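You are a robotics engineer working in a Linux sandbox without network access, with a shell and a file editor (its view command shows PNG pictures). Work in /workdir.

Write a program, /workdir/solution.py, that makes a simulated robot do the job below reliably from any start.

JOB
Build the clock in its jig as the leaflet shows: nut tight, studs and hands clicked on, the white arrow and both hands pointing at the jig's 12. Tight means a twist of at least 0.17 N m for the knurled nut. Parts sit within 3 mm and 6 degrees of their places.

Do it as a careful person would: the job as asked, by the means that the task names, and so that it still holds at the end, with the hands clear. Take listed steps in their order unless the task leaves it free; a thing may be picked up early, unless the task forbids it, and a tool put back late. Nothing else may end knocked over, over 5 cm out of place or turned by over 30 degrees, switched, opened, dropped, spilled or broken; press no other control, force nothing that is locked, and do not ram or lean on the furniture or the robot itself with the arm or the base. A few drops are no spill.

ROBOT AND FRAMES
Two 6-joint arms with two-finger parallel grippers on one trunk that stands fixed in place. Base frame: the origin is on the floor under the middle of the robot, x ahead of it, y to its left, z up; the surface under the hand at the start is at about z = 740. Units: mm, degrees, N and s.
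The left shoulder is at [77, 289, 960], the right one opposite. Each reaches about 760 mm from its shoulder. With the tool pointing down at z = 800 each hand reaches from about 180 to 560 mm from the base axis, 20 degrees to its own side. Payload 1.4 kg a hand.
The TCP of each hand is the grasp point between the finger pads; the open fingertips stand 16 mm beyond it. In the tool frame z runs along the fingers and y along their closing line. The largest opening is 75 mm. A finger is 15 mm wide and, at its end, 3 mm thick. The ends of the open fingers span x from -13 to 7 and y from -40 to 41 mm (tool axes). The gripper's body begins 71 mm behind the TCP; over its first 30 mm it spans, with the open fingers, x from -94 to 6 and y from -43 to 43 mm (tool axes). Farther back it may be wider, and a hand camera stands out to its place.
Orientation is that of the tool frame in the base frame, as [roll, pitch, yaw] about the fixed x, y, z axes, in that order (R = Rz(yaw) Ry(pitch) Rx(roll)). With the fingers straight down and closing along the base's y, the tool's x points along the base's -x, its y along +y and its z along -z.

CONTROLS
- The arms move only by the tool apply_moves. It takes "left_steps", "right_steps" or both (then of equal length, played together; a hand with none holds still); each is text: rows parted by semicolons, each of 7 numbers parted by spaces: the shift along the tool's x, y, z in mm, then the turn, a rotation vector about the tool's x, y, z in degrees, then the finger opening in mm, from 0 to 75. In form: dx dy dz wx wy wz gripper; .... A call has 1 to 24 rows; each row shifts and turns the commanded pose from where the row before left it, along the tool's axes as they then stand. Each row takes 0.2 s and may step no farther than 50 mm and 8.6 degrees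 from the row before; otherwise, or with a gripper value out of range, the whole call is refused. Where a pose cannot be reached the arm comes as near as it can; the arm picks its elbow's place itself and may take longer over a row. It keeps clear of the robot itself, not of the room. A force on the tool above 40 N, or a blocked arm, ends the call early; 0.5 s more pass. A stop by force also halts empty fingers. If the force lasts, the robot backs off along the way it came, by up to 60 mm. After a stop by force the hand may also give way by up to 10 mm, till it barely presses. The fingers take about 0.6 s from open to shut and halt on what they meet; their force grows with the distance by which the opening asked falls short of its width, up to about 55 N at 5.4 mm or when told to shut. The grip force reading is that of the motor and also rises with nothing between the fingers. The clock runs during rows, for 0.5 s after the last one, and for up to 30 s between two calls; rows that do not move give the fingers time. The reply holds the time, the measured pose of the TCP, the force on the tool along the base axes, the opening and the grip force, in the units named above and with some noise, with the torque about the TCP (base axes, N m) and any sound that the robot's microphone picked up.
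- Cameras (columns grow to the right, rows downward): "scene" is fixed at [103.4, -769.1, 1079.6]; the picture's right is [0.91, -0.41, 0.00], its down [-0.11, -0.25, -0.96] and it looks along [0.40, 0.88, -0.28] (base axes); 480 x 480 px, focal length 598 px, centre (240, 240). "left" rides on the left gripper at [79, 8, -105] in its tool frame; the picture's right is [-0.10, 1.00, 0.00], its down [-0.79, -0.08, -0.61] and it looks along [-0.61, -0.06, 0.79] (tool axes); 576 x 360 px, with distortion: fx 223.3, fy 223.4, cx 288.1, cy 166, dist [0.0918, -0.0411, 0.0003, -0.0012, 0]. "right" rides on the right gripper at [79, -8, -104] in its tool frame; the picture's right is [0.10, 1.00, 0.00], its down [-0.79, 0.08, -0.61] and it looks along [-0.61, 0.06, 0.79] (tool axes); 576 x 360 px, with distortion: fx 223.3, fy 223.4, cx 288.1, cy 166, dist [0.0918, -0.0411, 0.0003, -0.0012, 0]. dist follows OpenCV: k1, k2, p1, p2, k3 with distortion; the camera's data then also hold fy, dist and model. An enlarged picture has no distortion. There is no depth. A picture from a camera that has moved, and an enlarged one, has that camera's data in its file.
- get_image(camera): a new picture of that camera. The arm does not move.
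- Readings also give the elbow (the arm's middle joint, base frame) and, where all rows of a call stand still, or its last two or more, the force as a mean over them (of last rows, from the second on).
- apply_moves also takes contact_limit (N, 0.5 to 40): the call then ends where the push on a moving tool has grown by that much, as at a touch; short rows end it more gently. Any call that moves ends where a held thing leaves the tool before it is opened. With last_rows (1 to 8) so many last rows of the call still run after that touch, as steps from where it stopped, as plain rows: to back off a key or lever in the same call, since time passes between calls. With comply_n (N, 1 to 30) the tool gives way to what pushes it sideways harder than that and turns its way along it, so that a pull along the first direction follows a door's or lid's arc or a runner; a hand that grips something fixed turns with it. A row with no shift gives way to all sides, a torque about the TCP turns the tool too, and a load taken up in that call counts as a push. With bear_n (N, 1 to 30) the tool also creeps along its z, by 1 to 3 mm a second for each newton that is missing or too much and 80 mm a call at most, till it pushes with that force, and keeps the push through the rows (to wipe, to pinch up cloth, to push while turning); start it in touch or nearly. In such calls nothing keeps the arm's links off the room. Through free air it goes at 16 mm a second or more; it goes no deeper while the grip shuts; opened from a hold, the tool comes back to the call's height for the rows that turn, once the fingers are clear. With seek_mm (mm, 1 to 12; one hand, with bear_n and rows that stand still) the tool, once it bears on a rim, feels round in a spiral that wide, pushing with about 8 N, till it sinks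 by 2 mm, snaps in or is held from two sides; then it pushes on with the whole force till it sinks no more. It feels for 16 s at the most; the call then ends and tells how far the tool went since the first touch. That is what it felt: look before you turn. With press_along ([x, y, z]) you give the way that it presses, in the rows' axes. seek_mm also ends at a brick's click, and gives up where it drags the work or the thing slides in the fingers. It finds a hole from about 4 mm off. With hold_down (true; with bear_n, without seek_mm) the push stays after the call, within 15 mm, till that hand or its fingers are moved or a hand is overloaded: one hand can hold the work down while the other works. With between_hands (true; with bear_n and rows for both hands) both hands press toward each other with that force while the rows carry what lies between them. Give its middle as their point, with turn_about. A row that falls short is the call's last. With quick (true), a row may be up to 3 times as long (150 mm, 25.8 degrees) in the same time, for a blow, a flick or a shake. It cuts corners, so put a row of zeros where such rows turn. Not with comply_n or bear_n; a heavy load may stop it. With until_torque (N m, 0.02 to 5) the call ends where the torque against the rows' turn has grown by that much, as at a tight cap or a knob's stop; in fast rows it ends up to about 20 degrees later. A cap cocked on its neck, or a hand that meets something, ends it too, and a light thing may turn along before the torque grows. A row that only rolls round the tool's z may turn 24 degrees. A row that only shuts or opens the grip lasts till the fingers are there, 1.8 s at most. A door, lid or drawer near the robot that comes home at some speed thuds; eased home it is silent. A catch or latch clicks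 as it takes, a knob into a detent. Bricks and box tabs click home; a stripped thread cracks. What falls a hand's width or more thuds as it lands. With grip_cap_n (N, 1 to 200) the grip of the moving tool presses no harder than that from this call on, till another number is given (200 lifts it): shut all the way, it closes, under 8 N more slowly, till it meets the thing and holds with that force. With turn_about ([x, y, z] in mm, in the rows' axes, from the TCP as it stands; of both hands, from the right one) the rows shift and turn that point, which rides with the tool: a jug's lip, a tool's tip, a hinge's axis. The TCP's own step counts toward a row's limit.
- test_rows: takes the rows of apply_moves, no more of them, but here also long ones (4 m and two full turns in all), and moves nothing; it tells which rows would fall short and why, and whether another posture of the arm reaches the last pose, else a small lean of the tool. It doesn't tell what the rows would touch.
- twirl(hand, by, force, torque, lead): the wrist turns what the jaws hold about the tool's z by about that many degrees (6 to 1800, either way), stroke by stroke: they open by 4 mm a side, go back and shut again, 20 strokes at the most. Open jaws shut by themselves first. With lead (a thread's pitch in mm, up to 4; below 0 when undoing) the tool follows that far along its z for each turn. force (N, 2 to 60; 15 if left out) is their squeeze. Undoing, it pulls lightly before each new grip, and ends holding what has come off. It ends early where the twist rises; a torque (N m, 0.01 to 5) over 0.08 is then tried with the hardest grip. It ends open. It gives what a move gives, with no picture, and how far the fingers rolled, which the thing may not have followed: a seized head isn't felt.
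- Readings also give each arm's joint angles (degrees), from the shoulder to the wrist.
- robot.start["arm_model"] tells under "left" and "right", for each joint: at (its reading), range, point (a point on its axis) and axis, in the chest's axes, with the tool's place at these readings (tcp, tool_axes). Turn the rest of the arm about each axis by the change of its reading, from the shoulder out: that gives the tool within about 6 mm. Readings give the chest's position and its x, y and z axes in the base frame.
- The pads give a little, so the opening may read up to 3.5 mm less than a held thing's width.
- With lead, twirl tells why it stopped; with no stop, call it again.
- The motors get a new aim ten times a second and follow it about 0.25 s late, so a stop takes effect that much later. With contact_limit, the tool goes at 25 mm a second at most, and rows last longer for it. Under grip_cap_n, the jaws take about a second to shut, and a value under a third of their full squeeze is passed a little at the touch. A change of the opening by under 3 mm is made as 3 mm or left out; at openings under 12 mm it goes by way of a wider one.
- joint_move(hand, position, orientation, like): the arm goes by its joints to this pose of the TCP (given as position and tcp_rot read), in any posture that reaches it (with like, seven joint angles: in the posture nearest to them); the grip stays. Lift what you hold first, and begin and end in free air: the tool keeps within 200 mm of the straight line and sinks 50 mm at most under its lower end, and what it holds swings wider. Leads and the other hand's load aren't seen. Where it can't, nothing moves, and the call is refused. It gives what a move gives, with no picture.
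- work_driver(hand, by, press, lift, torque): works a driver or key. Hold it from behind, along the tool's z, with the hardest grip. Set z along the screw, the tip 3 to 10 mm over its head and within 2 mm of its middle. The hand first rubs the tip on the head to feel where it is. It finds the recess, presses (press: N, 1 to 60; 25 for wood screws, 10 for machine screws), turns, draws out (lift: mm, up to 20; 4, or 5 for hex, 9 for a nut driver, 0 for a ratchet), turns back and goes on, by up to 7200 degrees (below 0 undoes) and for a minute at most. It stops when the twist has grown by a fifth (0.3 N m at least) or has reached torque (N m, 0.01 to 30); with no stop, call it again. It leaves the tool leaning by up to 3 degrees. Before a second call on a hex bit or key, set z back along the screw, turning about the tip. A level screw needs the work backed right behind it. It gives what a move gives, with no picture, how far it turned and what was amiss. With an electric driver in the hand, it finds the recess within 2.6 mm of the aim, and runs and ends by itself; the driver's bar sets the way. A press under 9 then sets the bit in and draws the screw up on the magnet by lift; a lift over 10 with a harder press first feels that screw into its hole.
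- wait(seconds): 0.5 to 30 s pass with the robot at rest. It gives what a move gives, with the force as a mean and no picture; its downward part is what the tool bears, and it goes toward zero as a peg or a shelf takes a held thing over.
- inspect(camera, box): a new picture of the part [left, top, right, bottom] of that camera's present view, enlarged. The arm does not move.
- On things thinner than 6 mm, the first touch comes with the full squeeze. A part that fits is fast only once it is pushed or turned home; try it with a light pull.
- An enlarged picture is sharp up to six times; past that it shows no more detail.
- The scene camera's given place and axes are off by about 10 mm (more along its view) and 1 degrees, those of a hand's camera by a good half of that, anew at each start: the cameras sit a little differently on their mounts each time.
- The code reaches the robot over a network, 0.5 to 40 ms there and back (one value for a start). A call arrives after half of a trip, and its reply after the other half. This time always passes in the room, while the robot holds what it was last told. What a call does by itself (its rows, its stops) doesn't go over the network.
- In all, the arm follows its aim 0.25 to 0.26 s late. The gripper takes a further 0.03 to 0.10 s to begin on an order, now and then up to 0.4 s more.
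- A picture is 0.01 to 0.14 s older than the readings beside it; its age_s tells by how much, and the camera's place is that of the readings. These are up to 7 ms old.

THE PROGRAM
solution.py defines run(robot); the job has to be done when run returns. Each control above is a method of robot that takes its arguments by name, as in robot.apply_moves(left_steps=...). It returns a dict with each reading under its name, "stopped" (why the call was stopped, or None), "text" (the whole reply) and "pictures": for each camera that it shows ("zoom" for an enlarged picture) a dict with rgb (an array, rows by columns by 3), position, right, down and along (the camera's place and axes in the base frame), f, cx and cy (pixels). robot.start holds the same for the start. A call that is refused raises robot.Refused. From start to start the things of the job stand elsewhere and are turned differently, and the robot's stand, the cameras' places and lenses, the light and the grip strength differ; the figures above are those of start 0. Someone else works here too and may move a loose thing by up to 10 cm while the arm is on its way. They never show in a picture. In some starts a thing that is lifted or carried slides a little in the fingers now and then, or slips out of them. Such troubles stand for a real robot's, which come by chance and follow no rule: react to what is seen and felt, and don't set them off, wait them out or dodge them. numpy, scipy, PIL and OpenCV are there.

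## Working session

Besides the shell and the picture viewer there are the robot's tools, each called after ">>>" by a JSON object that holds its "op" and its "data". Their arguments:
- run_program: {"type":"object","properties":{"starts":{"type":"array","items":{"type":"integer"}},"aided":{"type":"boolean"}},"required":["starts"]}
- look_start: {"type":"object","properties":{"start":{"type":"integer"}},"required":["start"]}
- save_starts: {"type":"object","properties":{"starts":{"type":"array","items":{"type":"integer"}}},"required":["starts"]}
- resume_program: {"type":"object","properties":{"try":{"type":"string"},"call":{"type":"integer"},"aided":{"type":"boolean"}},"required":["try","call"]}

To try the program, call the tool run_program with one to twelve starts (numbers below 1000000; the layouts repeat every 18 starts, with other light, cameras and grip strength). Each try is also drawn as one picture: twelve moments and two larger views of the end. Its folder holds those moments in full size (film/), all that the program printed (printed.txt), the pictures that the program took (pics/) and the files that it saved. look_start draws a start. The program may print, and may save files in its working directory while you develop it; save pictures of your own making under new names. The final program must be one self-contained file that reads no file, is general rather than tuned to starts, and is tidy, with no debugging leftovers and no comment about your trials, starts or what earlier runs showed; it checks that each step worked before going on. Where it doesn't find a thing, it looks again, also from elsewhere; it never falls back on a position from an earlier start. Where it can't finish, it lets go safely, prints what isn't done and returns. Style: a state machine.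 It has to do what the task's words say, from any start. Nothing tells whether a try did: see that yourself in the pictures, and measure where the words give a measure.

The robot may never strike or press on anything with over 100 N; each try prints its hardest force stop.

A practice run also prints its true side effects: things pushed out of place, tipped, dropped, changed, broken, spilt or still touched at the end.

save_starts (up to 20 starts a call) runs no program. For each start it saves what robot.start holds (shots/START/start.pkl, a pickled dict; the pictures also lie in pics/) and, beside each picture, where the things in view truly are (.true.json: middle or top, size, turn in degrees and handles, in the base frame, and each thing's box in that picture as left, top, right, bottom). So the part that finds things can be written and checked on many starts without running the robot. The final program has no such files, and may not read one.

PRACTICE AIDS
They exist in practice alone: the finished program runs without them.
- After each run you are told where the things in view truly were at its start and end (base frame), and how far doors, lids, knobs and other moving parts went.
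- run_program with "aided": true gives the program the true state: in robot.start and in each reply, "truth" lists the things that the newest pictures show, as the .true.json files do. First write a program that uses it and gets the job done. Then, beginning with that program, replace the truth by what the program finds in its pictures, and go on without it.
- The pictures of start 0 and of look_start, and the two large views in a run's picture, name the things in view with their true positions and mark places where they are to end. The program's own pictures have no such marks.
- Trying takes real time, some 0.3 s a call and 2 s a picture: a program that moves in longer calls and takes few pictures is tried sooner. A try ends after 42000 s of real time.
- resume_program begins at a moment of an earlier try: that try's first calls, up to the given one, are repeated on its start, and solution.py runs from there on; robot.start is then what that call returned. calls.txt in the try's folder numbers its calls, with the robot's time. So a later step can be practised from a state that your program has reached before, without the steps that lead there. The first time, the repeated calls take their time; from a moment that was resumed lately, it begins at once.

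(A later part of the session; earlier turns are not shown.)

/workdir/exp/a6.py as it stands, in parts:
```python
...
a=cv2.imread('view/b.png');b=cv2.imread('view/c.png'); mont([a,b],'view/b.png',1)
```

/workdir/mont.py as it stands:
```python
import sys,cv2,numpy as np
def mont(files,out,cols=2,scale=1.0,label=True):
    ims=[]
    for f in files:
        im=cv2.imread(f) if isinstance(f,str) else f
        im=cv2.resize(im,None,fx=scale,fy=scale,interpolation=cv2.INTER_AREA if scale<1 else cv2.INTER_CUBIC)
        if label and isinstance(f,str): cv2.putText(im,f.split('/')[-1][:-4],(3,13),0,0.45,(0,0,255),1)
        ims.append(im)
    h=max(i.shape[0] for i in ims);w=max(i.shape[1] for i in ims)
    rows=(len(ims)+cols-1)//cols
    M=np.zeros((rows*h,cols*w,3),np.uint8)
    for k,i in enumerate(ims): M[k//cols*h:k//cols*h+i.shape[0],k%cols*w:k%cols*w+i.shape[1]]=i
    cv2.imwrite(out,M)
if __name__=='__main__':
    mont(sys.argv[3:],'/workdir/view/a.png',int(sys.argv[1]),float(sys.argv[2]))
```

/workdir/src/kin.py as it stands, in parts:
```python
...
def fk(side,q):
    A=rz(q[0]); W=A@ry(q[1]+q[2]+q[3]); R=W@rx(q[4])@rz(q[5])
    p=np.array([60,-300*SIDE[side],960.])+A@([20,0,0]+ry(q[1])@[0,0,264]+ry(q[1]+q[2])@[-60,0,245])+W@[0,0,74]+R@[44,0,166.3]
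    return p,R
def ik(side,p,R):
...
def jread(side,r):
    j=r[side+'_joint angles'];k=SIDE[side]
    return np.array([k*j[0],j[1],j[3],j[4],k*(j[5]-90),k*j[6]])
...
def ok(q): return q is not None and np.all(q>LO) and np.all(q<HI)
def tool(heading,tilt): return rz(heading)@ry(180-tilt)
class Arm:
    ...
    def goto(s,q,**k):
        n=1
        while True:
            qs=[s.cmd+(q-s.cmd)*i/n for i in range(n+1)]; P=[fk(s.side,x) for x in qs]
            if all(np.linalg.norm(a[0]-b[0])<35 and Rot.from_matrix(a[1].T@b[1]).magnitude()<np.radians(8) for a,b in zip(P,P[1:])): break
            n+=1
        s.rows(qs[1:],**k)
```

View /workdir/start0/pics/000_scene.png

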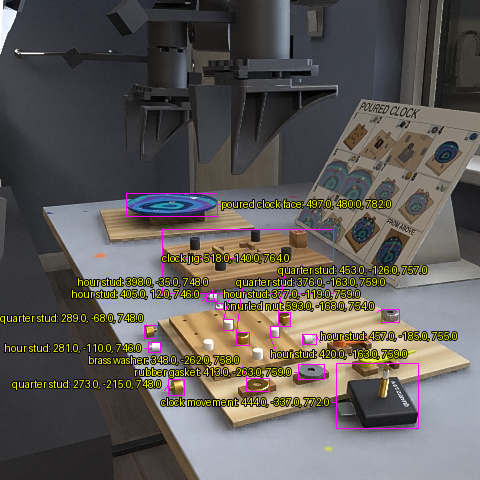

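View /workdir/runs/006_start11/film.png

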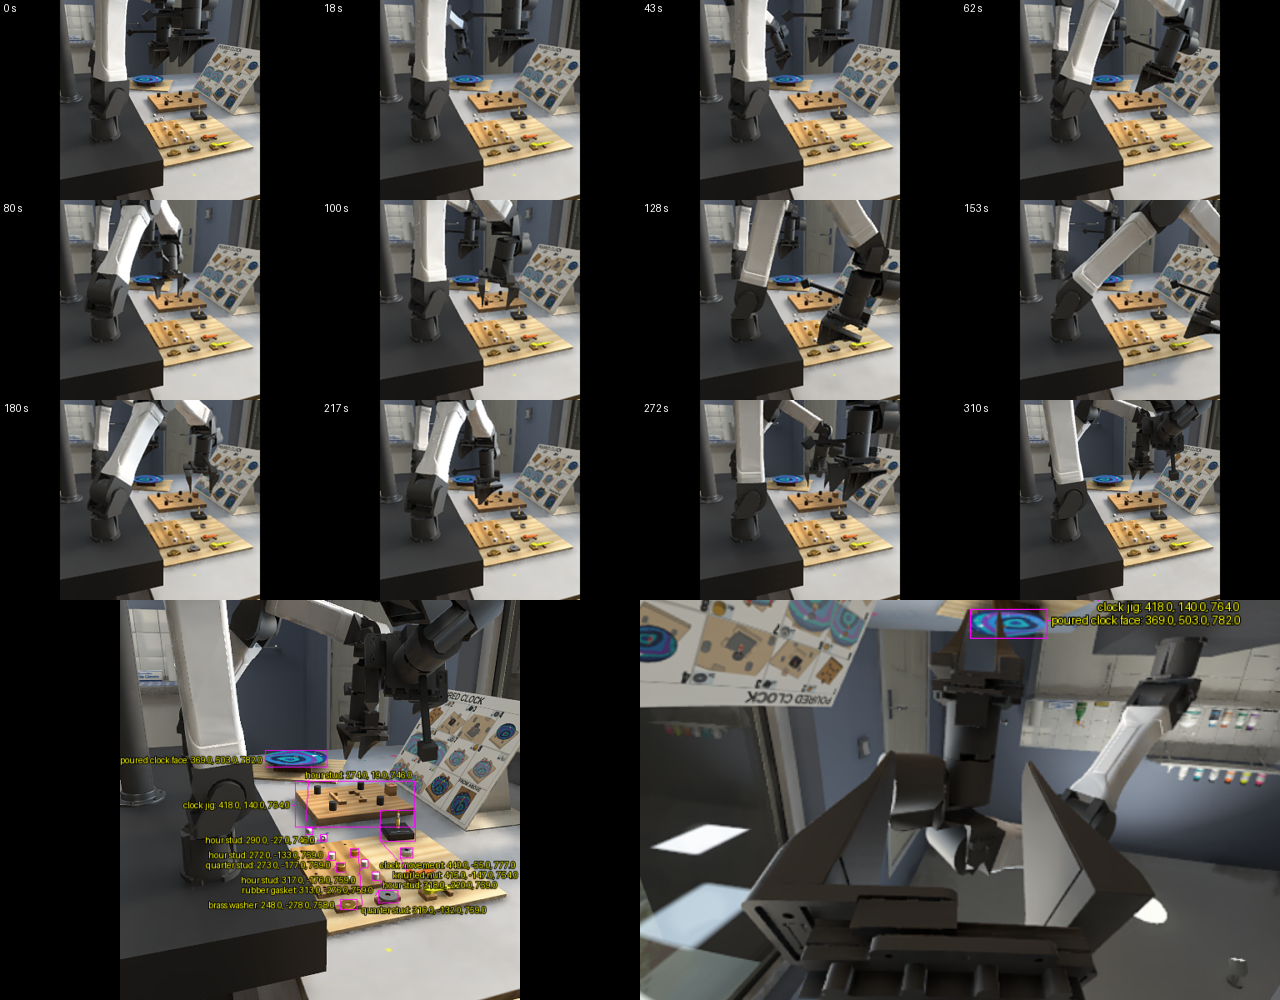

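```bash
cd /workdir && python3 - <<'E'
import json,glob,pickle
for s in range(18):
    T={}
    for f in glob.glob(f'shots/{s}/**/*.true.json',recursive=True):
        d=json.load(open(f))
        d=d if isinstance(d,list) else d.get('things',d)
        for t in d: T[t['name']]=t
    if s==0: print(list(T.values())[:2]); print(list(T))
    print(s,' '.join(f"{k.replace('stud','s').replace(' ','')[:9]}({v['centre'][0]:.0f},{v['centre'][1]:.0f},{v['centre'][2]:.0f};{v.get('yaw',0):.0f},{v.get('tilt',0):.0f})" for k,v in T.items() if 'stud' not in k))
E
```

```text
[{'name': 'clock jig', 'centre': [518.0, 140.0, 764.0], 'size': [200.0, 240.0, 48.0], 'yaw': -90.0, 'tilt': 0, 'foot_top_z': [740.0, 788.0], 'box': [252, 107, 385, 235]}, {'name': 'clock movement', 'centre': [444.0, -337.0, 772.0], 'size': [56.0, 72.0, 56.0], 'yaw': 74.0, 'tilt': 10, 'foot_top_z': [740.0, 805.0], 'box': [8, 153, 64, 197]}]
['clock jig', 'clock movement', 'rubber gasket', 'poured clock face', 'brass washer', 'knurled nut', 'quarter stud', 'hour stud']
0 clockjig(518,140,764;-90,0) clockmove(444,-337,772;74,10) rubbergas(413,-263,759;-90,0) pouredclo(497,480,782;-72,0) brasswash(348,-262,758;-90,0) knurlednu(593,-168,754;44,0)
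1 clockjig(468,240,764;-90,0) clockmove(483,-4,777;82,0) rubbergas(339,-152,759;-93,0) pouredclo(382,568,782;-63,0) brasswash(274,-149,758;-93,0) knurlednu(494,-60,754;-93,0)
2 clockjig(618,190,764;-90,0) clockmove(643,-68,777;95,0) rubbergas(501,-222,759;-89,0) pouredclo(565,448,782;-63,0) brasswash(436,-224,758;-89,0) knurlednu(618,-127,754;-92,0)
3 clockjig(502,119,764;83,0) clockmove(532,-76,775;-104,12) rubbergas(403,-310,759;-90,0) pouredclo(452,440,782;-78,0) brasswash(338,-310,758;-90,0) knurlednu(558,-238,754;44,0)
4 clockjig(416,202,764;103,0) clockmove(423,-307,768;62,0) rubbergas(353,-210,759;-90,0) pouredclo(410,512,782;-64,0) brasswash(288,-210,758;-90,0) knurlednu(471,-123,754;25,0)
5 clockjig(618,190,764;-90,0) clockmove(541,-349,768;165,0) rubbergas(503,-210,759;-90,0) pouredclo(544,514,782;-55,0) brasswash(438,-210,758;-90,0) knurlednu(621,-121,754;-31,0)
6 clockjig(544,144,764;-92,0) clockmove(594,-334,768;103,0) rubbergas(415,-212,759;-89,0) pouredclo(437,551,782;-55,0) brasswash(350,-213,758;-89,0) knurlednu(515,-126,754;57,0)
7 clockjig(568,190,764;-90,0) clockmove(621,-38,777;65,0) rubbergas(453,-210,759;-90,0) pouredclo(545,525,782;-59,0) brasswash(388,-210,758;-90,0) knurlednu(603,-110,754;-90,0)
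8 clockjig(432,262,764;-8,0) clockmove(488,43,777;-161,0) rubbergas(360,-147,759;-91,0) pouredclo(429,561,782;-71,0) brasswash(295,-145,758;-91,0) knurlednu(512,-50,754;-91,0)
9 clockjig(525,245,764;-54,0) clockmove(662,-6,774;99,9) rubbergas(453,-160,759;-90,0) pouredclo(515,573,782;-66,0) brasswash(388,-160,758;-90,0) knurlednu(573,-56,754;-42,0)
10 clockjig(573,199,764;8,0) clockmove(656,-8,775;23,11) rubbergas(453,-210,759;-90,0) pouredclo(515,531,782;-61,0) brasswash(388,-210,758;-90,0) knurlednu(603,-110,754;-90,0)
11 clockjig(418,140,764;-90,0) clockmove(440,-55,777;-9,0) rubbergas(313,-276,759;-89,0) pouredclo(369,503,782;-93,0) brasswash(248,-278,758;-89,0) knurlednu(415,-147,754;-13,0)
12 clockjig(522,188,764;-19,0) clockmove(623,-180,772;102,8) rubbergas(403,-210,759;-90,0) pouredclo(426,534,782;-63,0) brasswash(338,-210,758;-90,0) knurlednu(504,-86,754;149,0)
13 clockjig(419,174,764;176,0) clockmove(411,-9,773;-158,8) rubbergas(303,-260,759;-90,0) pouredclo(359,504,782;-75,0) brasswash(238,-260,758;-90,0) knurlednu(426,-143,754;20,0)
14 clockjig(517,330,764;179,0) clockmove(645,42,777;-175,0) rubbergas(450,-117,759;-92,0) pouredclo(507,616,782;-70,0) brasswash(385,-114,758;-92,0) knurlednu(582,-7,754;-107,0)
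15 clockjig(468,290,764;-90,0) clockmove(284,325,768;-142,0) rubbergas(359,-106,759;-92,0) pouredclo(441,564,782;-72,0) brasswash(294,-104,758;-92,0) knurlednu(477,-19,754;39,0)
16 clockjig(471,57,764;180,0) clockmove(358,-423,768;-74,0) rubbergas(403,-310,759;-90,0) pouredclo(456,415,782;-55,0) brasswash(338,-310,758;-90,0) knurlednu(573,-209,754;103,0)
17 clockjig(568,190,764;-90,0) clockmove(378,159,768;141,0) rubbergas(453,-210,759;-90,0) pouredclo(524,526,782;-44,0) brasswash(388,-210,758;-90,0) knurlednu(633,-100,754;20,0)
```

```bash
cd /workdir && ls shots/0 shots/0/* | head -20; python3 mont.py 3 0.85 $(for s in 0 2 3 5 8 9 12 13 14 15 16 17; do ls shots/$s/pics/*right.png; done); python3 - <<'E'
import json,glob,collections
C=collections.Counter()
for s in range(18):
    T={}
    for f in glob.glob(f'/workdir/shots/{s}/**/*.true.json',recursive=True):
        d=json.load(open(f))
        d=d if isinstance(d,list) else d.get('things',d)
        for t in d: T[(t['name'],tuple(t['centre']))]=t
    print(s,' '.join(f"{k[0][0]}({v['centre'][0]:.0f},{v['centre'][1]:.0f},{v['centre'][2]:.0f};{v.get('tilt',0):.0f})" for k,v in T.items() if 'stud' in k[0] and v['centre'][2]<758.5))
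E
grep -n "STOP\|stop" runs/007*/printed.txt | head; cat exp/e3.py
```

```text
shots/0/start.pkl

shots/0:
pics
start.pkl

shots/0/pics:
000_left.json
000_left.png
000_left.true.json
000_right.json
000_right.png
000_right.true.json
000_scene.json
000_scene.png
000_scene.true.json
0 q(289,-68,748;92) q(273,-215,748;92) h(405,12,746;92) h(281,-110,746;92) h(457,-185,755;92) h(398,-35,748;180) q(453,-126,757;0)
1 q(225,30,748;0) h(377,-73,755;92) h(406,101,746;92) h(265,215,746;92) q(386,-25,757;0)
2 q(384,54,748;0) h(541,-120,755;92) q(376,-180,748;92) h(577,53,746;92) h(378,-85,746;92) h(532,40,746;92)
3 q(267,-135,748;0) h(462,-220,755;92) q(263,-262,748;0) h(399,-19,746;92) h(438,-264,755;92) h(330,42,746;92) q(435,-161,757;0)
4 q(260,39,748;0) h(401,-136,755;92) h(360,41,746;92) h(224,-24,746;92) h(314,10,755;92) q(390,-82,757;0)
5 q(370,-28,748;180) h(544,-122,755;92) q(378,-169,748;0) h(446,108,746;92) h(362,-67,746;92) h(482,52,746;92)
6 q(294,81,748;0) h(276,-53,746;92) h(269,-126,746;92)
7 q(350,29,748;92) h(482,61,746;92) h(324,-65,746;92) h(365,69,746;92)
8 q(255,89,748;0) q(222,-91,748;0) h(429,94,748;180) h(209,41,746;92) h(383,-119,755;92) q(412,-31,757;0)
9 q(322,50,748;0) h(504,-66,755;92) q(311,-87,748;180) h(509,75,746;92) h(334,-1,746;92) h(430,73,746;92) q(508,-24,757;0)
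10 q(355,72,748;0) h(495,-121,755;92) h(412,67,746;92) h(318,-64,746;92) h(419,7,755;92) q(486,-78,757;0)
11 q(200,-62,757;0) q(193,-254,748;0) h(290,-27,746;92) h(192,46,746;92) h(274,19,746;92)
12 q(281,-12,748;0) h(438,-116,755;92) q(262,-188,748;180) h(407,30,746;92) h(379,8,755;92)
13 q(173,-74,748;0) h(360,-162,755;92) q(167,-232,748;0) h(315,-2,746;92) h(235,65,746;92) q(333,-112,757;0)
14 q(356,127,748;0) h(490,-34,755;92) q(311,-65,748;180) h(486,143,746;92) h(313,166,746;92) h(378,221,746;92) q(492,21,757;0)
15 q(259,145,748;0) h(422,-12,755;92) h(366,122,746;92) h(244,26,746;92) h(392,-46,755;92) h(287,216,746;92)
16 q(306,-41,748;0) q(264,-233,748;0) h(434,-91,755;92) h(278,-122,746;92) h(316,116,746;92)
17 q(310,-45,748;0) q(330,-159,748;92) h(485,-155,757;180) h(436,51,746;92) q(495,-70,757;0) h(313,16,746;92)
def run(robot):
    A=Arm(robot,'right'); log=[]
    def rec(tag): log.append(dict(tag=tag,cmd=A.cmd.copy(),q=A.q,r={k:v for k,v in A.r.items() if k.startswith('right') or k in('t','stopped')}))
    amp=np.array([.7,1.2,-.9,1.6,1.4,1.4])
    def go(q):
        A.goto(q); A.rows([q+amp*(-1)**i*(1-i/8) for i in range(9)]); rec('go')
    A.gap=0
    for p,R in (([380,-430,800.],tool(-20,0)),([630,-420,800.],tool(-12,30))):
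        q0=ik('right',np.array(p),R); go(q0)
        sg=np.array([1,1,-1,1,1,1])
        for k in list(range(1,11))+list(range(9,-11,-1))+list(range(-9,1)):
            A.rows([q0+sg*k*.15]); rec('step')
        q1=ik('right',np.array(p)-[0,0,42],R); A.goto(q1); rec('near')
        for k in range(1,12):
            q=ik('right',np.array(p)-[0,0,42+5*k],R); A.rows([q,q,q]); rec('press')
            if A.r['stopped'] or abs(A.r['right_wrist_force'][2])>25: break
        A.goto(q0); rec('up')
    pickle.dump(log,open('log.pkl','wb'))
```

View /workdir/view/a.png

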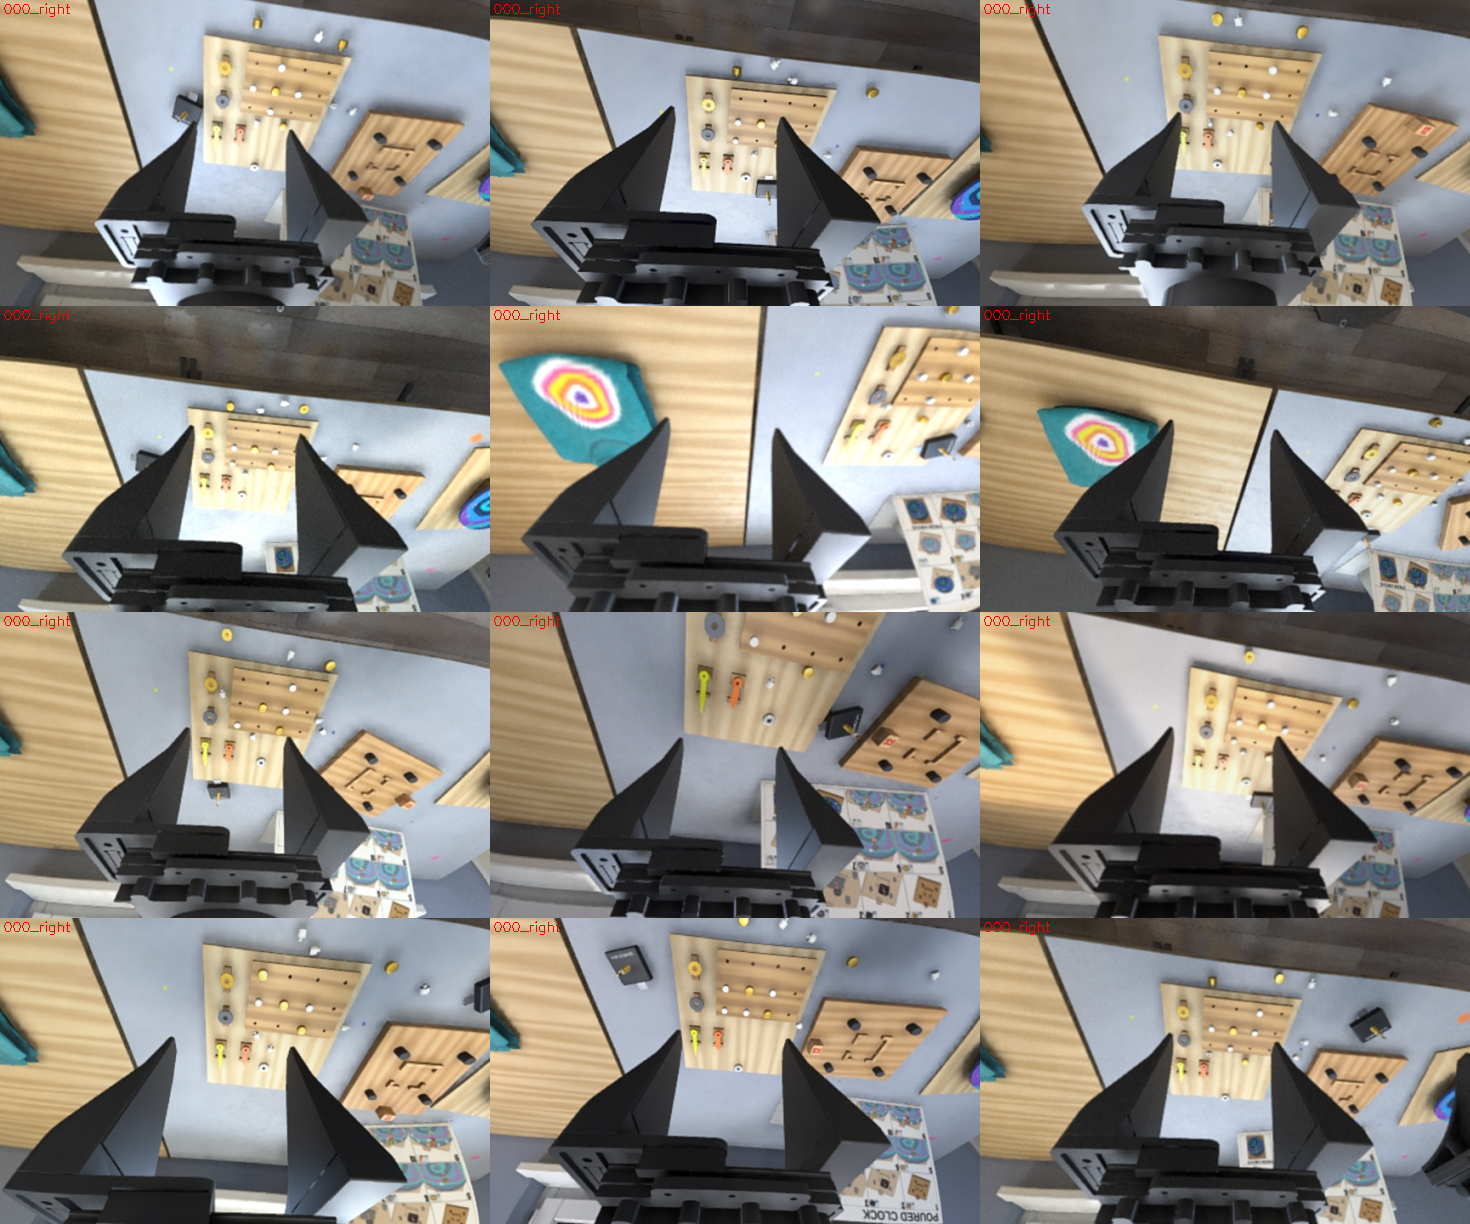

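```bash
cd /workdir && df -h . | tail -1; cat exp/e2.py | head -30; cat exp/a6.py; python3 - <<'E'
import pickle,sys,numpy as np
sys.path.insert(0,'src'); from kin import *
np.set_printoptions(precision=3,suppress=True,linewidth=200)
for s in range(0,18,3):
    r=pickle.load(open(f'shots/{s}/start.pkl','rb')); p=r['pictures']['left']
    print(s,r['chest position'],fk('left',jread('left',r))[0]-r['left_position'],r['left_position'],r['right_position'],{k:v for k,v in p.items() if k!='rgb'} if s==0 else (p['f'],p['cx'],p['cy'],p['dist']))
T,log=pickle.load(open('runs/006_start11/log.pkl','rb'))
for i in (0,12,26,57,58,60): print({k:v for k,v in log[i].items() if k not in('pic','r')},{k:v for k,v in log[i]['pic'].items() if k!='rgb'})
from mont import mont
mont([l['pic']['rgb'][:,:,::-1].copy() for l in log[57:69]],'view/a.png',3,.85)
E
```

```text
/dev/vda        252G  1.7G   80G   3% /
def run(robot):
    rng=np.random.default_rng(0); log=[]
    T={t['name']:t for t in robot.start['truth']}
    amp=np.array([.7,1.2,-.9,1.6,1.4,1.4])
    def snap(A,tag,target=None,zoom=1.8):
        u,v=288,100
        if target is not None:
            p=robot.get_image(camera=A.side)['pictures'][A.side]; X=(target-p['position'])@np.c_[p['right'],p['down'],p['along']]
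            u,v=288+223*X[0]/X[2],166+223*X[1]/X[2]
        w,h=288/zoom,180/zoom; u=np.clip(u,w,576-w); v=np.clip(v,h,360-h)
        pic=robot.inspect(camera=A.side,box=[u-w,v-h,u+w,v+h])['pictures']['zoom']
        log.append(dict(side=A.side,tag=tag,cmd=A.cmd,q=A.q,r={k:v for k,v in A.r.items() if k.startswith(('left','right'))},pic=pic))
    def go(A,q):
        A.goto(q); A.rows([q+amp*(-1)**i*(1-i/8) for i in range(9)])
    def views(A,c,n,tag,dist,zoom=None,zmin=840,tl=(-25,40)):
        k=0
        for _ in range(3000):
            R=tool(rng.uniform(-120,120),rng.uniform(*tl))@rx(rng.uniform(-20,20)*(zoom is None))
            cam=c-R@np.array([-.35,0,.94])*rng.uniform(*dist); p=cam-R@[79,0,-105]; q=ik(A.side,p,R)
            if not ok(q) or p[2]<zmin or p[0]<230: continue
            go(A,q); snap(A,tag,None if zoom is None else c,zoom or 1.8); k+=1
            if k==n: break
    L=Arm(robot,'left'); A=Arm(robot,'right')
    views(L,np.array(T['poured clock face']['centre']),12,'face',(220,330))
    go(L,ik('left',np.array([300,400,950.]),tool(0,0)))
    w=np.array(T['brass washer']['centre']); rack=w+[27,122,0]
    views(A,rack,14,'rack',(200,300))
    views(A,w,2,'washer',(170,190),5,810); views(A,w+[65,0,0],2,'gasket',(170,190),5,810)
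    views(A,w+[160,20,0],4,'hands',(170,190),3,810); views(A,np.array(T['knurled nut']['centre']),2,'nut',(170,200),6,810)
    views(A,np.array(T['clock movement']['centre']),4,'mov',(180,220),3.5,840)
import sys; sys.path.insert(0,'/workdir/exp');sys.path.insert(0,'/workdir')
from a3 import *
ims=[]
def tl(l,side,q,o,ax,half,ppm,step):
    p,R=toolp(side,X[side],q); c=p+R@o; A=R@np.array(ax,float).T
    return rect(l,c,A,c[2],half,ppm,step)
XZ=[[1,0,0],[0,0,1],[0,-1,0]];YZ=[[0,1,0],[0,0,1],[1,0,0]]
for l in log[57:]: l['pic']['rgb']=(255*(l['pic']['rgb']/255)**.55).astype(np.uint8)
print([(l['side'],l['r'][l['side']+'_finger_gap']) for l in log[57:69]])
ims.append(tl(log[69],'left',log[69]['ql'],[-20,-17,-20],XZ,(45,45),5.5,5))
ims.append(tl(log[70],'left',log[70]['ql'],[0,0,-100],XZ,(125,125),2,10))
ims.append(tl(log[71],'left',log[71]['ql'],[-20,0,-40],YZ,(62,62),4,5))
ims.append(tl(log[62],'left',log[62]['q'],[7,0,0],YZ,(30,30),8,5))
ims.append(tl(log[64],'right',log[64]['q'],[7,0,0],YZ,(30,30),8,5))
ims.append(tl(log[57],'left',log[57]['q'],[0,-37.5,0],XZ,(30,30),8,5))
mont(ims,'view/a.png',3)
mont([rect(log[0],np.array([369,503])+rz(-3)[:2,:2]@[45,0],-3,785,(60,15),8,5),rect(log[3],np.array([369,503])+rz(-3)[:2,:2]@[45,0],-3,785,(60,15),8,5)],'view/b.png',1)
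# leaflet and table from the scene pictures, in jig-independent tray coordinates
import json
ims=[]
for s in (3,9,10,12,5,17):
    d=pickle.load(open(f'shots/{s}/start.pkl','rb')); p=d['pictures']['scene']
    gx,gy=np.meshgrid(np.arange(100,1000,3.5),np.arange(800,-600,-3.5)); P=np.stack([gx,gy,0*gx+740],-1); Xc=(P-p['position'])@np.c_[p['right'],p['down'],p['along']]
    uv=((Xc/Xc[...,2:])@K(p).T).astype(np.float32); im=cv2.remap(p['rgb'][:,:,::-1].copy(),uv[...,0],uv[...,1],1)
    for x in range(200,1000,100): cv2.line(im,(int((x-100)/3.5),0),(int((x-100)/3.5),999),(0,0,255),1); cv2.putText(im,str(x//100),(int((x-100)/3.5),10),0,.4,(0,255,255))
    ims.append(im)
mont(ims,'view/c.png',6)
a=cv2.imread('view/b.png');b=cv2.imread('view/c.png'); mont([a,b],'view/b.png',1)
0 [0.1, -0.1, 959.9] [ 0.211 -0.027 -0.257] [325.1, 91.3, 965.2] [324.0, -225.0, 998.3] {'position': array([ 244.5,  100.3, 1068.4]), 'right': array([ 0.1  ,  0.995, -0.003]), 'down': array([ 0.775, -0.076,  0.627]), 'along': array([ 0.624, -0.065, -0.779]), 'f': 223.3, 'cx': 288.1, 'cy': 166.0, 'fy': 223.4, 'dist': array([ 0.092, -0.041,  0.   , -0.001,  0.   ]), 'model': 'radial', 'age_s': 0.029}
3 [0.1, 0.0, 960.0] [ 0.076 -0.229  0.347] [274.3, 23.5, 966.5] [306.3, -247.8, 965.0] (223.3, 288.1, 166.0, array([ 0.092, -0.041,  0.   , -0.001,  0.   ]))
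6 [0.0, 0.1, 960.0] [-0.092  0.217 -0.128] [312.0, 116.3, 965.6] [290.0, -166.4, 1022.4] (223.3, 288.1, 166.0, array([ 0.092, -0.041,  0.   , -0.001,  0.   ]))
9 [-0.1, -0.1, 959.8] [ 0.034  0.071 -0.023] [311.0, 118.4, 966.0] [269.4, -450.9, 963.6] (223.3, 288.1, 166.0, array([ 0.092, -0.041,  0.   , -0.001,  0.   ]))
12 [0.0, 0.0, 959.9] [-0.219  0.189 -0.228] [249.7, 107.0, 1021.8] [299.7, -150.1, 994.1] (223.3, 288.1, 166.0, array([ 0.092, -0.041,  0.   , -0.001,  0.   ]))
15 [-0.0, 0.2, 960.1] [0.091 0.086 0.176] [287.7, 173.7, 1026.3] [265.4, -69.6, 995.4] (223.3, 288.1, 166.0, array([ 0.092, -0.041,  0.   , -0.001,  0.   ]))
{'side': 'left', 'tag': 'face', 'cmd': array([ 22.472,  48.871,  61.932,  79.914, -16.713, -10.769]), 'q': array([ 22.5,  49.1,  61.7,  79.9, -16.7, -10.8])} {'position': array([358.7, 425.9, 989.4]), 'right': array([-0.398,  0.867,  0.299]), 'down': array([0.86 , 0.239, 0.451]), 'along': array([ 0.32 ,  0.436, -0.841]), 'f': 412.2, 'cx': 287.4, 'cy': 295.7, 'age_s': 0.038}
{'side': 'right', 'tag': 'rack', 'cmd': array([ 17.09 ,  23.842,  93.745,  78.334, -10.206,  47.208]), 'q': array([ 17.2,  24. ,  93.8,  78.2, -10.1,  47.4])} {'position': array([ 274. , -134.4, 1049.5]), 'right': array([ 0.43 ,  0.901, -0.057]), 'down': array([ 0.86 , -0.39 ,  0.329]), 'along': array([ 0.275, -0.191, -0.943]), 'f': 412.2, 'cx': 287.4, 'cy': 295.7, 'age_s': 0.028}
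{'side': 'right', 'tag': 'washer', 'cmd': array([-11.569,  16.732, 127.925,  46.455,  -7.027,  31.92 ]), 'q': array([-11.6,  16.9, 127.7,  46.5,  -7. ,  31.9])} {'position': array([ 226.1, -267.4,  943.2]), 'right': array([0.625, 0.78 , 0.023]), 'down': array([ 0.703, -0.575,  0.418]), 'along': array([ 0.339, -0.245, -0.908]), 'f': 1125.5, 'cx': 281.1, 'cy': 526.2, 'age_s': 0.032}
{'side': 'left', 'tag': 'fingers', 'q': array([  0.1,   3.5, 108.3,  68.4,   0.1,   0.3])} {'position': array([ 222.3,  308. , 1053.3]), 'right': array([ 0.102,  0.995, -0.002]), 'down': array([ 0.789, -0.079,  0.609]), 'along': array([ 0.606, -0.064, -0.793]), 'f': 805.1, 'cx': 287.9, 'cy': 236.1, 'age_s': 0.051}
{'side': 'left', 'tag': 'fingers', 'q': array([  0.1,   3.5, 108.3,  68.4,   0.1,   0.3])} {'position': array([ 222.3,  308. , 1053.3]), 'right': array([ 0.102,  0.995, -0.002]), 'down': array([ 0.789, -0.079,  0.609]), 'along': array([ 0.606, -0.064, -0.793]), 'f': 1337.4, 'cx': 288.3, 'cy': 244.9, 'age_s': 0.038}
{'side': 'right', 'tag': 'fingers', 'q': array([ -0.3,   3. , 108.3,  68.4,  -0.4,  -0.5])} {'position': array([ 221. , -309.3, 1054.4]), 'right': array([-0.099,  0.995,  0.007]), 'down': array([0.784, 0.074, 0.616]), 'along': array([ 0.613,  0.066, -0.788]), 'f': 1337.4, 'cx': 288.3, 'cy': 244.9, 'age_s': 0.048}
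```

View /workdir/view/a.png

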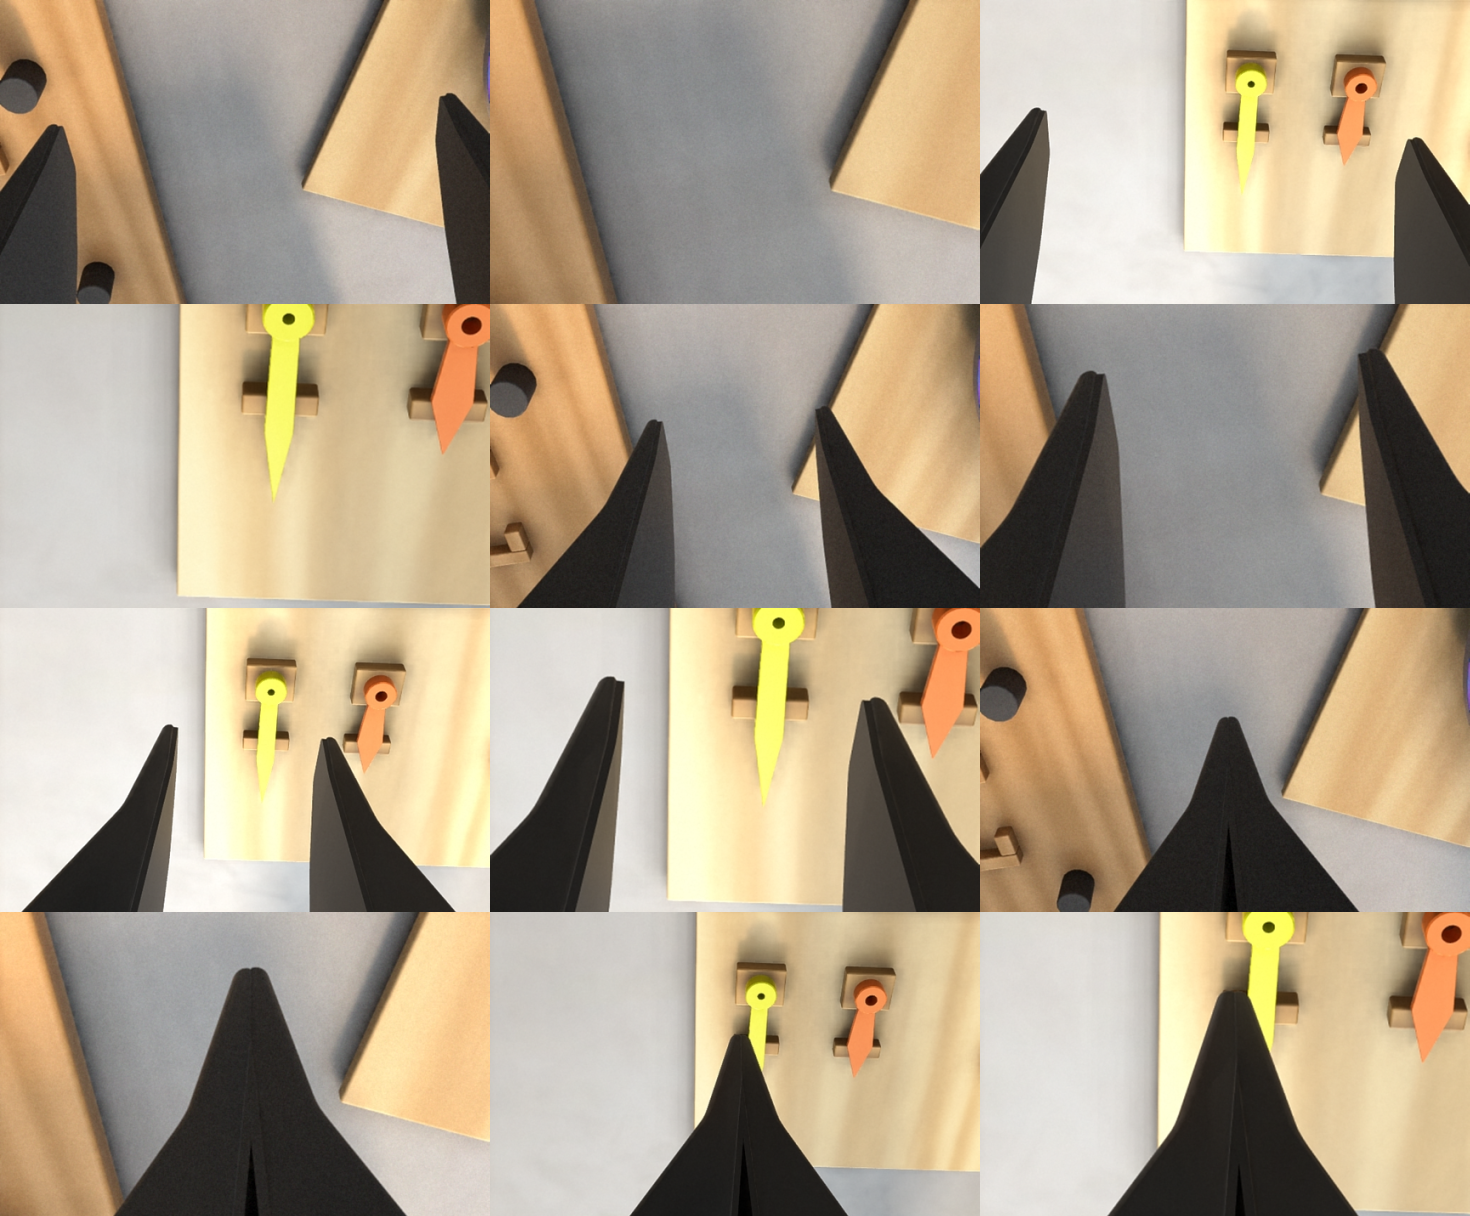

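```bash
cd /workdir && cat > exp/e5.py <<'E'
def run(robot):
    import os
    t0=time.time(); x=np.eye(4)
    for i in range(20000): fk('left',np.ones(6))
    print('cpu',time.time()-t0,os.cpu_count(),os.getcwd())
    A=Arm(robot,'right'); log=[]; rng=np.random.default_rng(1); out=open('tests.txt','w')
    A.goto(ik('right',np.array([330,-200,900.]),tool(0,0)))
    def test(path):
        p,R=fk('right',A.cmd); rows=[]
        for p2,R2 in path:
            rows.append(' '.join('%.3f'%v for v in [*(R.T@(p2-p)),*Rot.from_matrix(R.T@R2).as_rotvec(degrees=True),30])); p,R=np.array(p2,float),R2
        r=robot.test_rows(right_steps=';'.join(rows)); return r['text']
    for y in (-230,-70):
        for h,t in ((0,0),(60,0),(90,0),(120,0),(90,-25),(90,45),(0,-25),(-60,0),(150,20)):
            for x in (240,200,170,150):
                q=ik('right',np.array([x,y,762.]),tool(h,t))
                print(x,y,h,t,q.round(),test([(np.array([280,y,820.]),tool(h,t)),(np.array([x,y,762.]),tool(h,t))]),file=out)
    pics=[]
    for p,R in (([380,-50,900],tool(150,30)),([400,0,850],tool(150,45)),([300,-50,1000],tool(150,10))):
        q=ik('right',np.array(p,float),R)
        if ok(q):
            A.goto(q); pics.append(robot.inspect(camera='right',box=[0,0,576,360])['pictures']['zoom']); print({k:v for k,v in pics[-1].items() if k!='rgb'})
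            break
    amp=np.array([.7,1.2,-.9,1.6,1.4,1.4]); F=np.array([.3,.9,.5,.75,.5,.5])
    for k,(p,R) in enumerate((([430,-330,850.],tool(30,0)),([630,-400,850.],tool(-12,30)))):
        p=np.array(p); q0=ik('right',p,R); A.goto(q0); up=ik('right',p+[0,0,10],R)-q0; sg=np.sign(up)
        for scheme in 'ABCDEF':
            for i in range(16):
                d=rng.normal(0,1,3)*(i>=8); q=ik('right',p+d,R); e=q-sg*F
                rows={'A':[q+sg*(F+1.2),e],'B':[q+sg*(F+1.2),q+sg*(F+1.2),e,e],'C':[q+sg*(F+1.5),q+sg*(F+1.5),e+sg,e+sg*.5,e],
                      'D':[q+amp*(-1)**j*(1-j/8) for j in range(9)],'E':[q+F*[1,1,-1,1,1,1]*(-1)**j*(3-j/8) for j in range(19)]+[q],
                      'F':[q+up*1.5+sg*F,q+up*1.5+sg*F,e+up*.75,e]}[scheme]
                A.rows(rows); log.append((k,scheme,i,p+d,q,{k:v for k,v in A.r.items() if k.startswith('right')}))
    pickle.dump((log,pics),open('log.pkl','wb')); print('real',time.time()-t0,A.r['t'])
E
cat src/kin.py exp/e5.py > solution.py
```

```text
(no output)
```

>>> {"op": "run_program", "data": {"starts": [15]}}

```text
start 15: the program ran to its end; ended at 396 s after 269 calls; force stops 0; side effects: none; picture: runs/009_start15/film.png
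truly, at the start (base frame, mm): clock jig middle [468.0, 290.0, 764.0], turned -90.0 degrees; clock movement middle [284.0, 325.0, 768.0], turned -142.0 degrees; rubber gasket middle [359.0, -106.0, 759.0], turned -92.0 degrees; poured clock face middle [441.0, 564.0, 782.0], turned -72.0 degrees; brass washer middle [294.0, -104.0, 758.0], turned -92.0 degrees; knurled nut middle [477.0, -19.0, 754.0], turned 39.0 degrees; quarter stud middle [259.0, 145.0, 748.0], turned -82.0 degrees; hour stud middle [326.0, 39.0, 759.0], turned -92.0 degrees; hour stud middle [422.0, -12.0, 755.0], turned 71.0 degrees; quarter stud middle [279.0, -48.0, 759.0], turned -92.0 degrees; hour stud middle [366.0, 122.0, 746.0], turned 9.0 degrees; hour stud middle [244.0, 26.0, 746.0], turned -171.0 degrees; quarter stud middle [324.0, -5.0, 759.0], turned -92.0 degrees; hour stud middle [392.0, -46.0, 755.0], turned 110.0 degrees; hour stud middle [287.0, 216.0, 746.0], turned 29.0 degrees; quarter stud middle [370.0, 37.0, 759.0], turned -92.0 degrees
truly, at the end (base frame, mm): clock jig middle [468.0, 290.0, 764.0], turned -90.0 degrees; clock movement middle [284.0, 325.0, 768.0], turned -142.0 degrees; rubber gasket middle [359.0, -106.0, 759.0], turned -92.0 degrees; poured clock face middle [441.0, 564.0, 782.0], turned -72.0 degrees; brass washer middle [294.0, -104.0, 758.0], turned -92.0 degrees; knurled nut middle [477.0, -19.0, 754.0], turned 39.0 degrees; quarter stud middle [259.0, 145.0, 748.0], turned -82.0 degrees; hour stud middle [326.0, 39.0, 759.0], turned -92.0 degrees; hour stud middle [422.0, -12.0, 755.0], turned 71.0 degrees; quarter stud middle [279.0, -48.0, 759.0], turned -92.0 degrees; hour stud middle [366.0, 122.0, 746.0], turned 9.0 degrees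; hour stud middle [244.0, 26.0, 746.0], turned -171.0 degrees; quarter stud middle [324.0, -5.0, 759.0], turned -92.0 degrees; hour stud middle [392.0, -46.0, 755.0], turned 110.0 degrees; hour stud middle [287.0, 216.0, 746.0], turned 29.0 degrees; quarter stud middle [370.0, 37.0, 759.0], turned -92.0 degrees
cpu 0.7104849815368652 2 /workdir/runs/009_start15
{'position': array([ 388.1,  -94.1, 1090.6]), 'right': array([-0.4199, -0.9073, -0.0213]), 'down': array([-0.6239,  0.2714,  0.7328]), 'along': array([-0.6591,  0.321 , -0.6801]), 'f': 213.0, 'cx': 282.9, 'cy': 160.3, 'age_s': 0.068}
real 185.35861682891846 396.0
```

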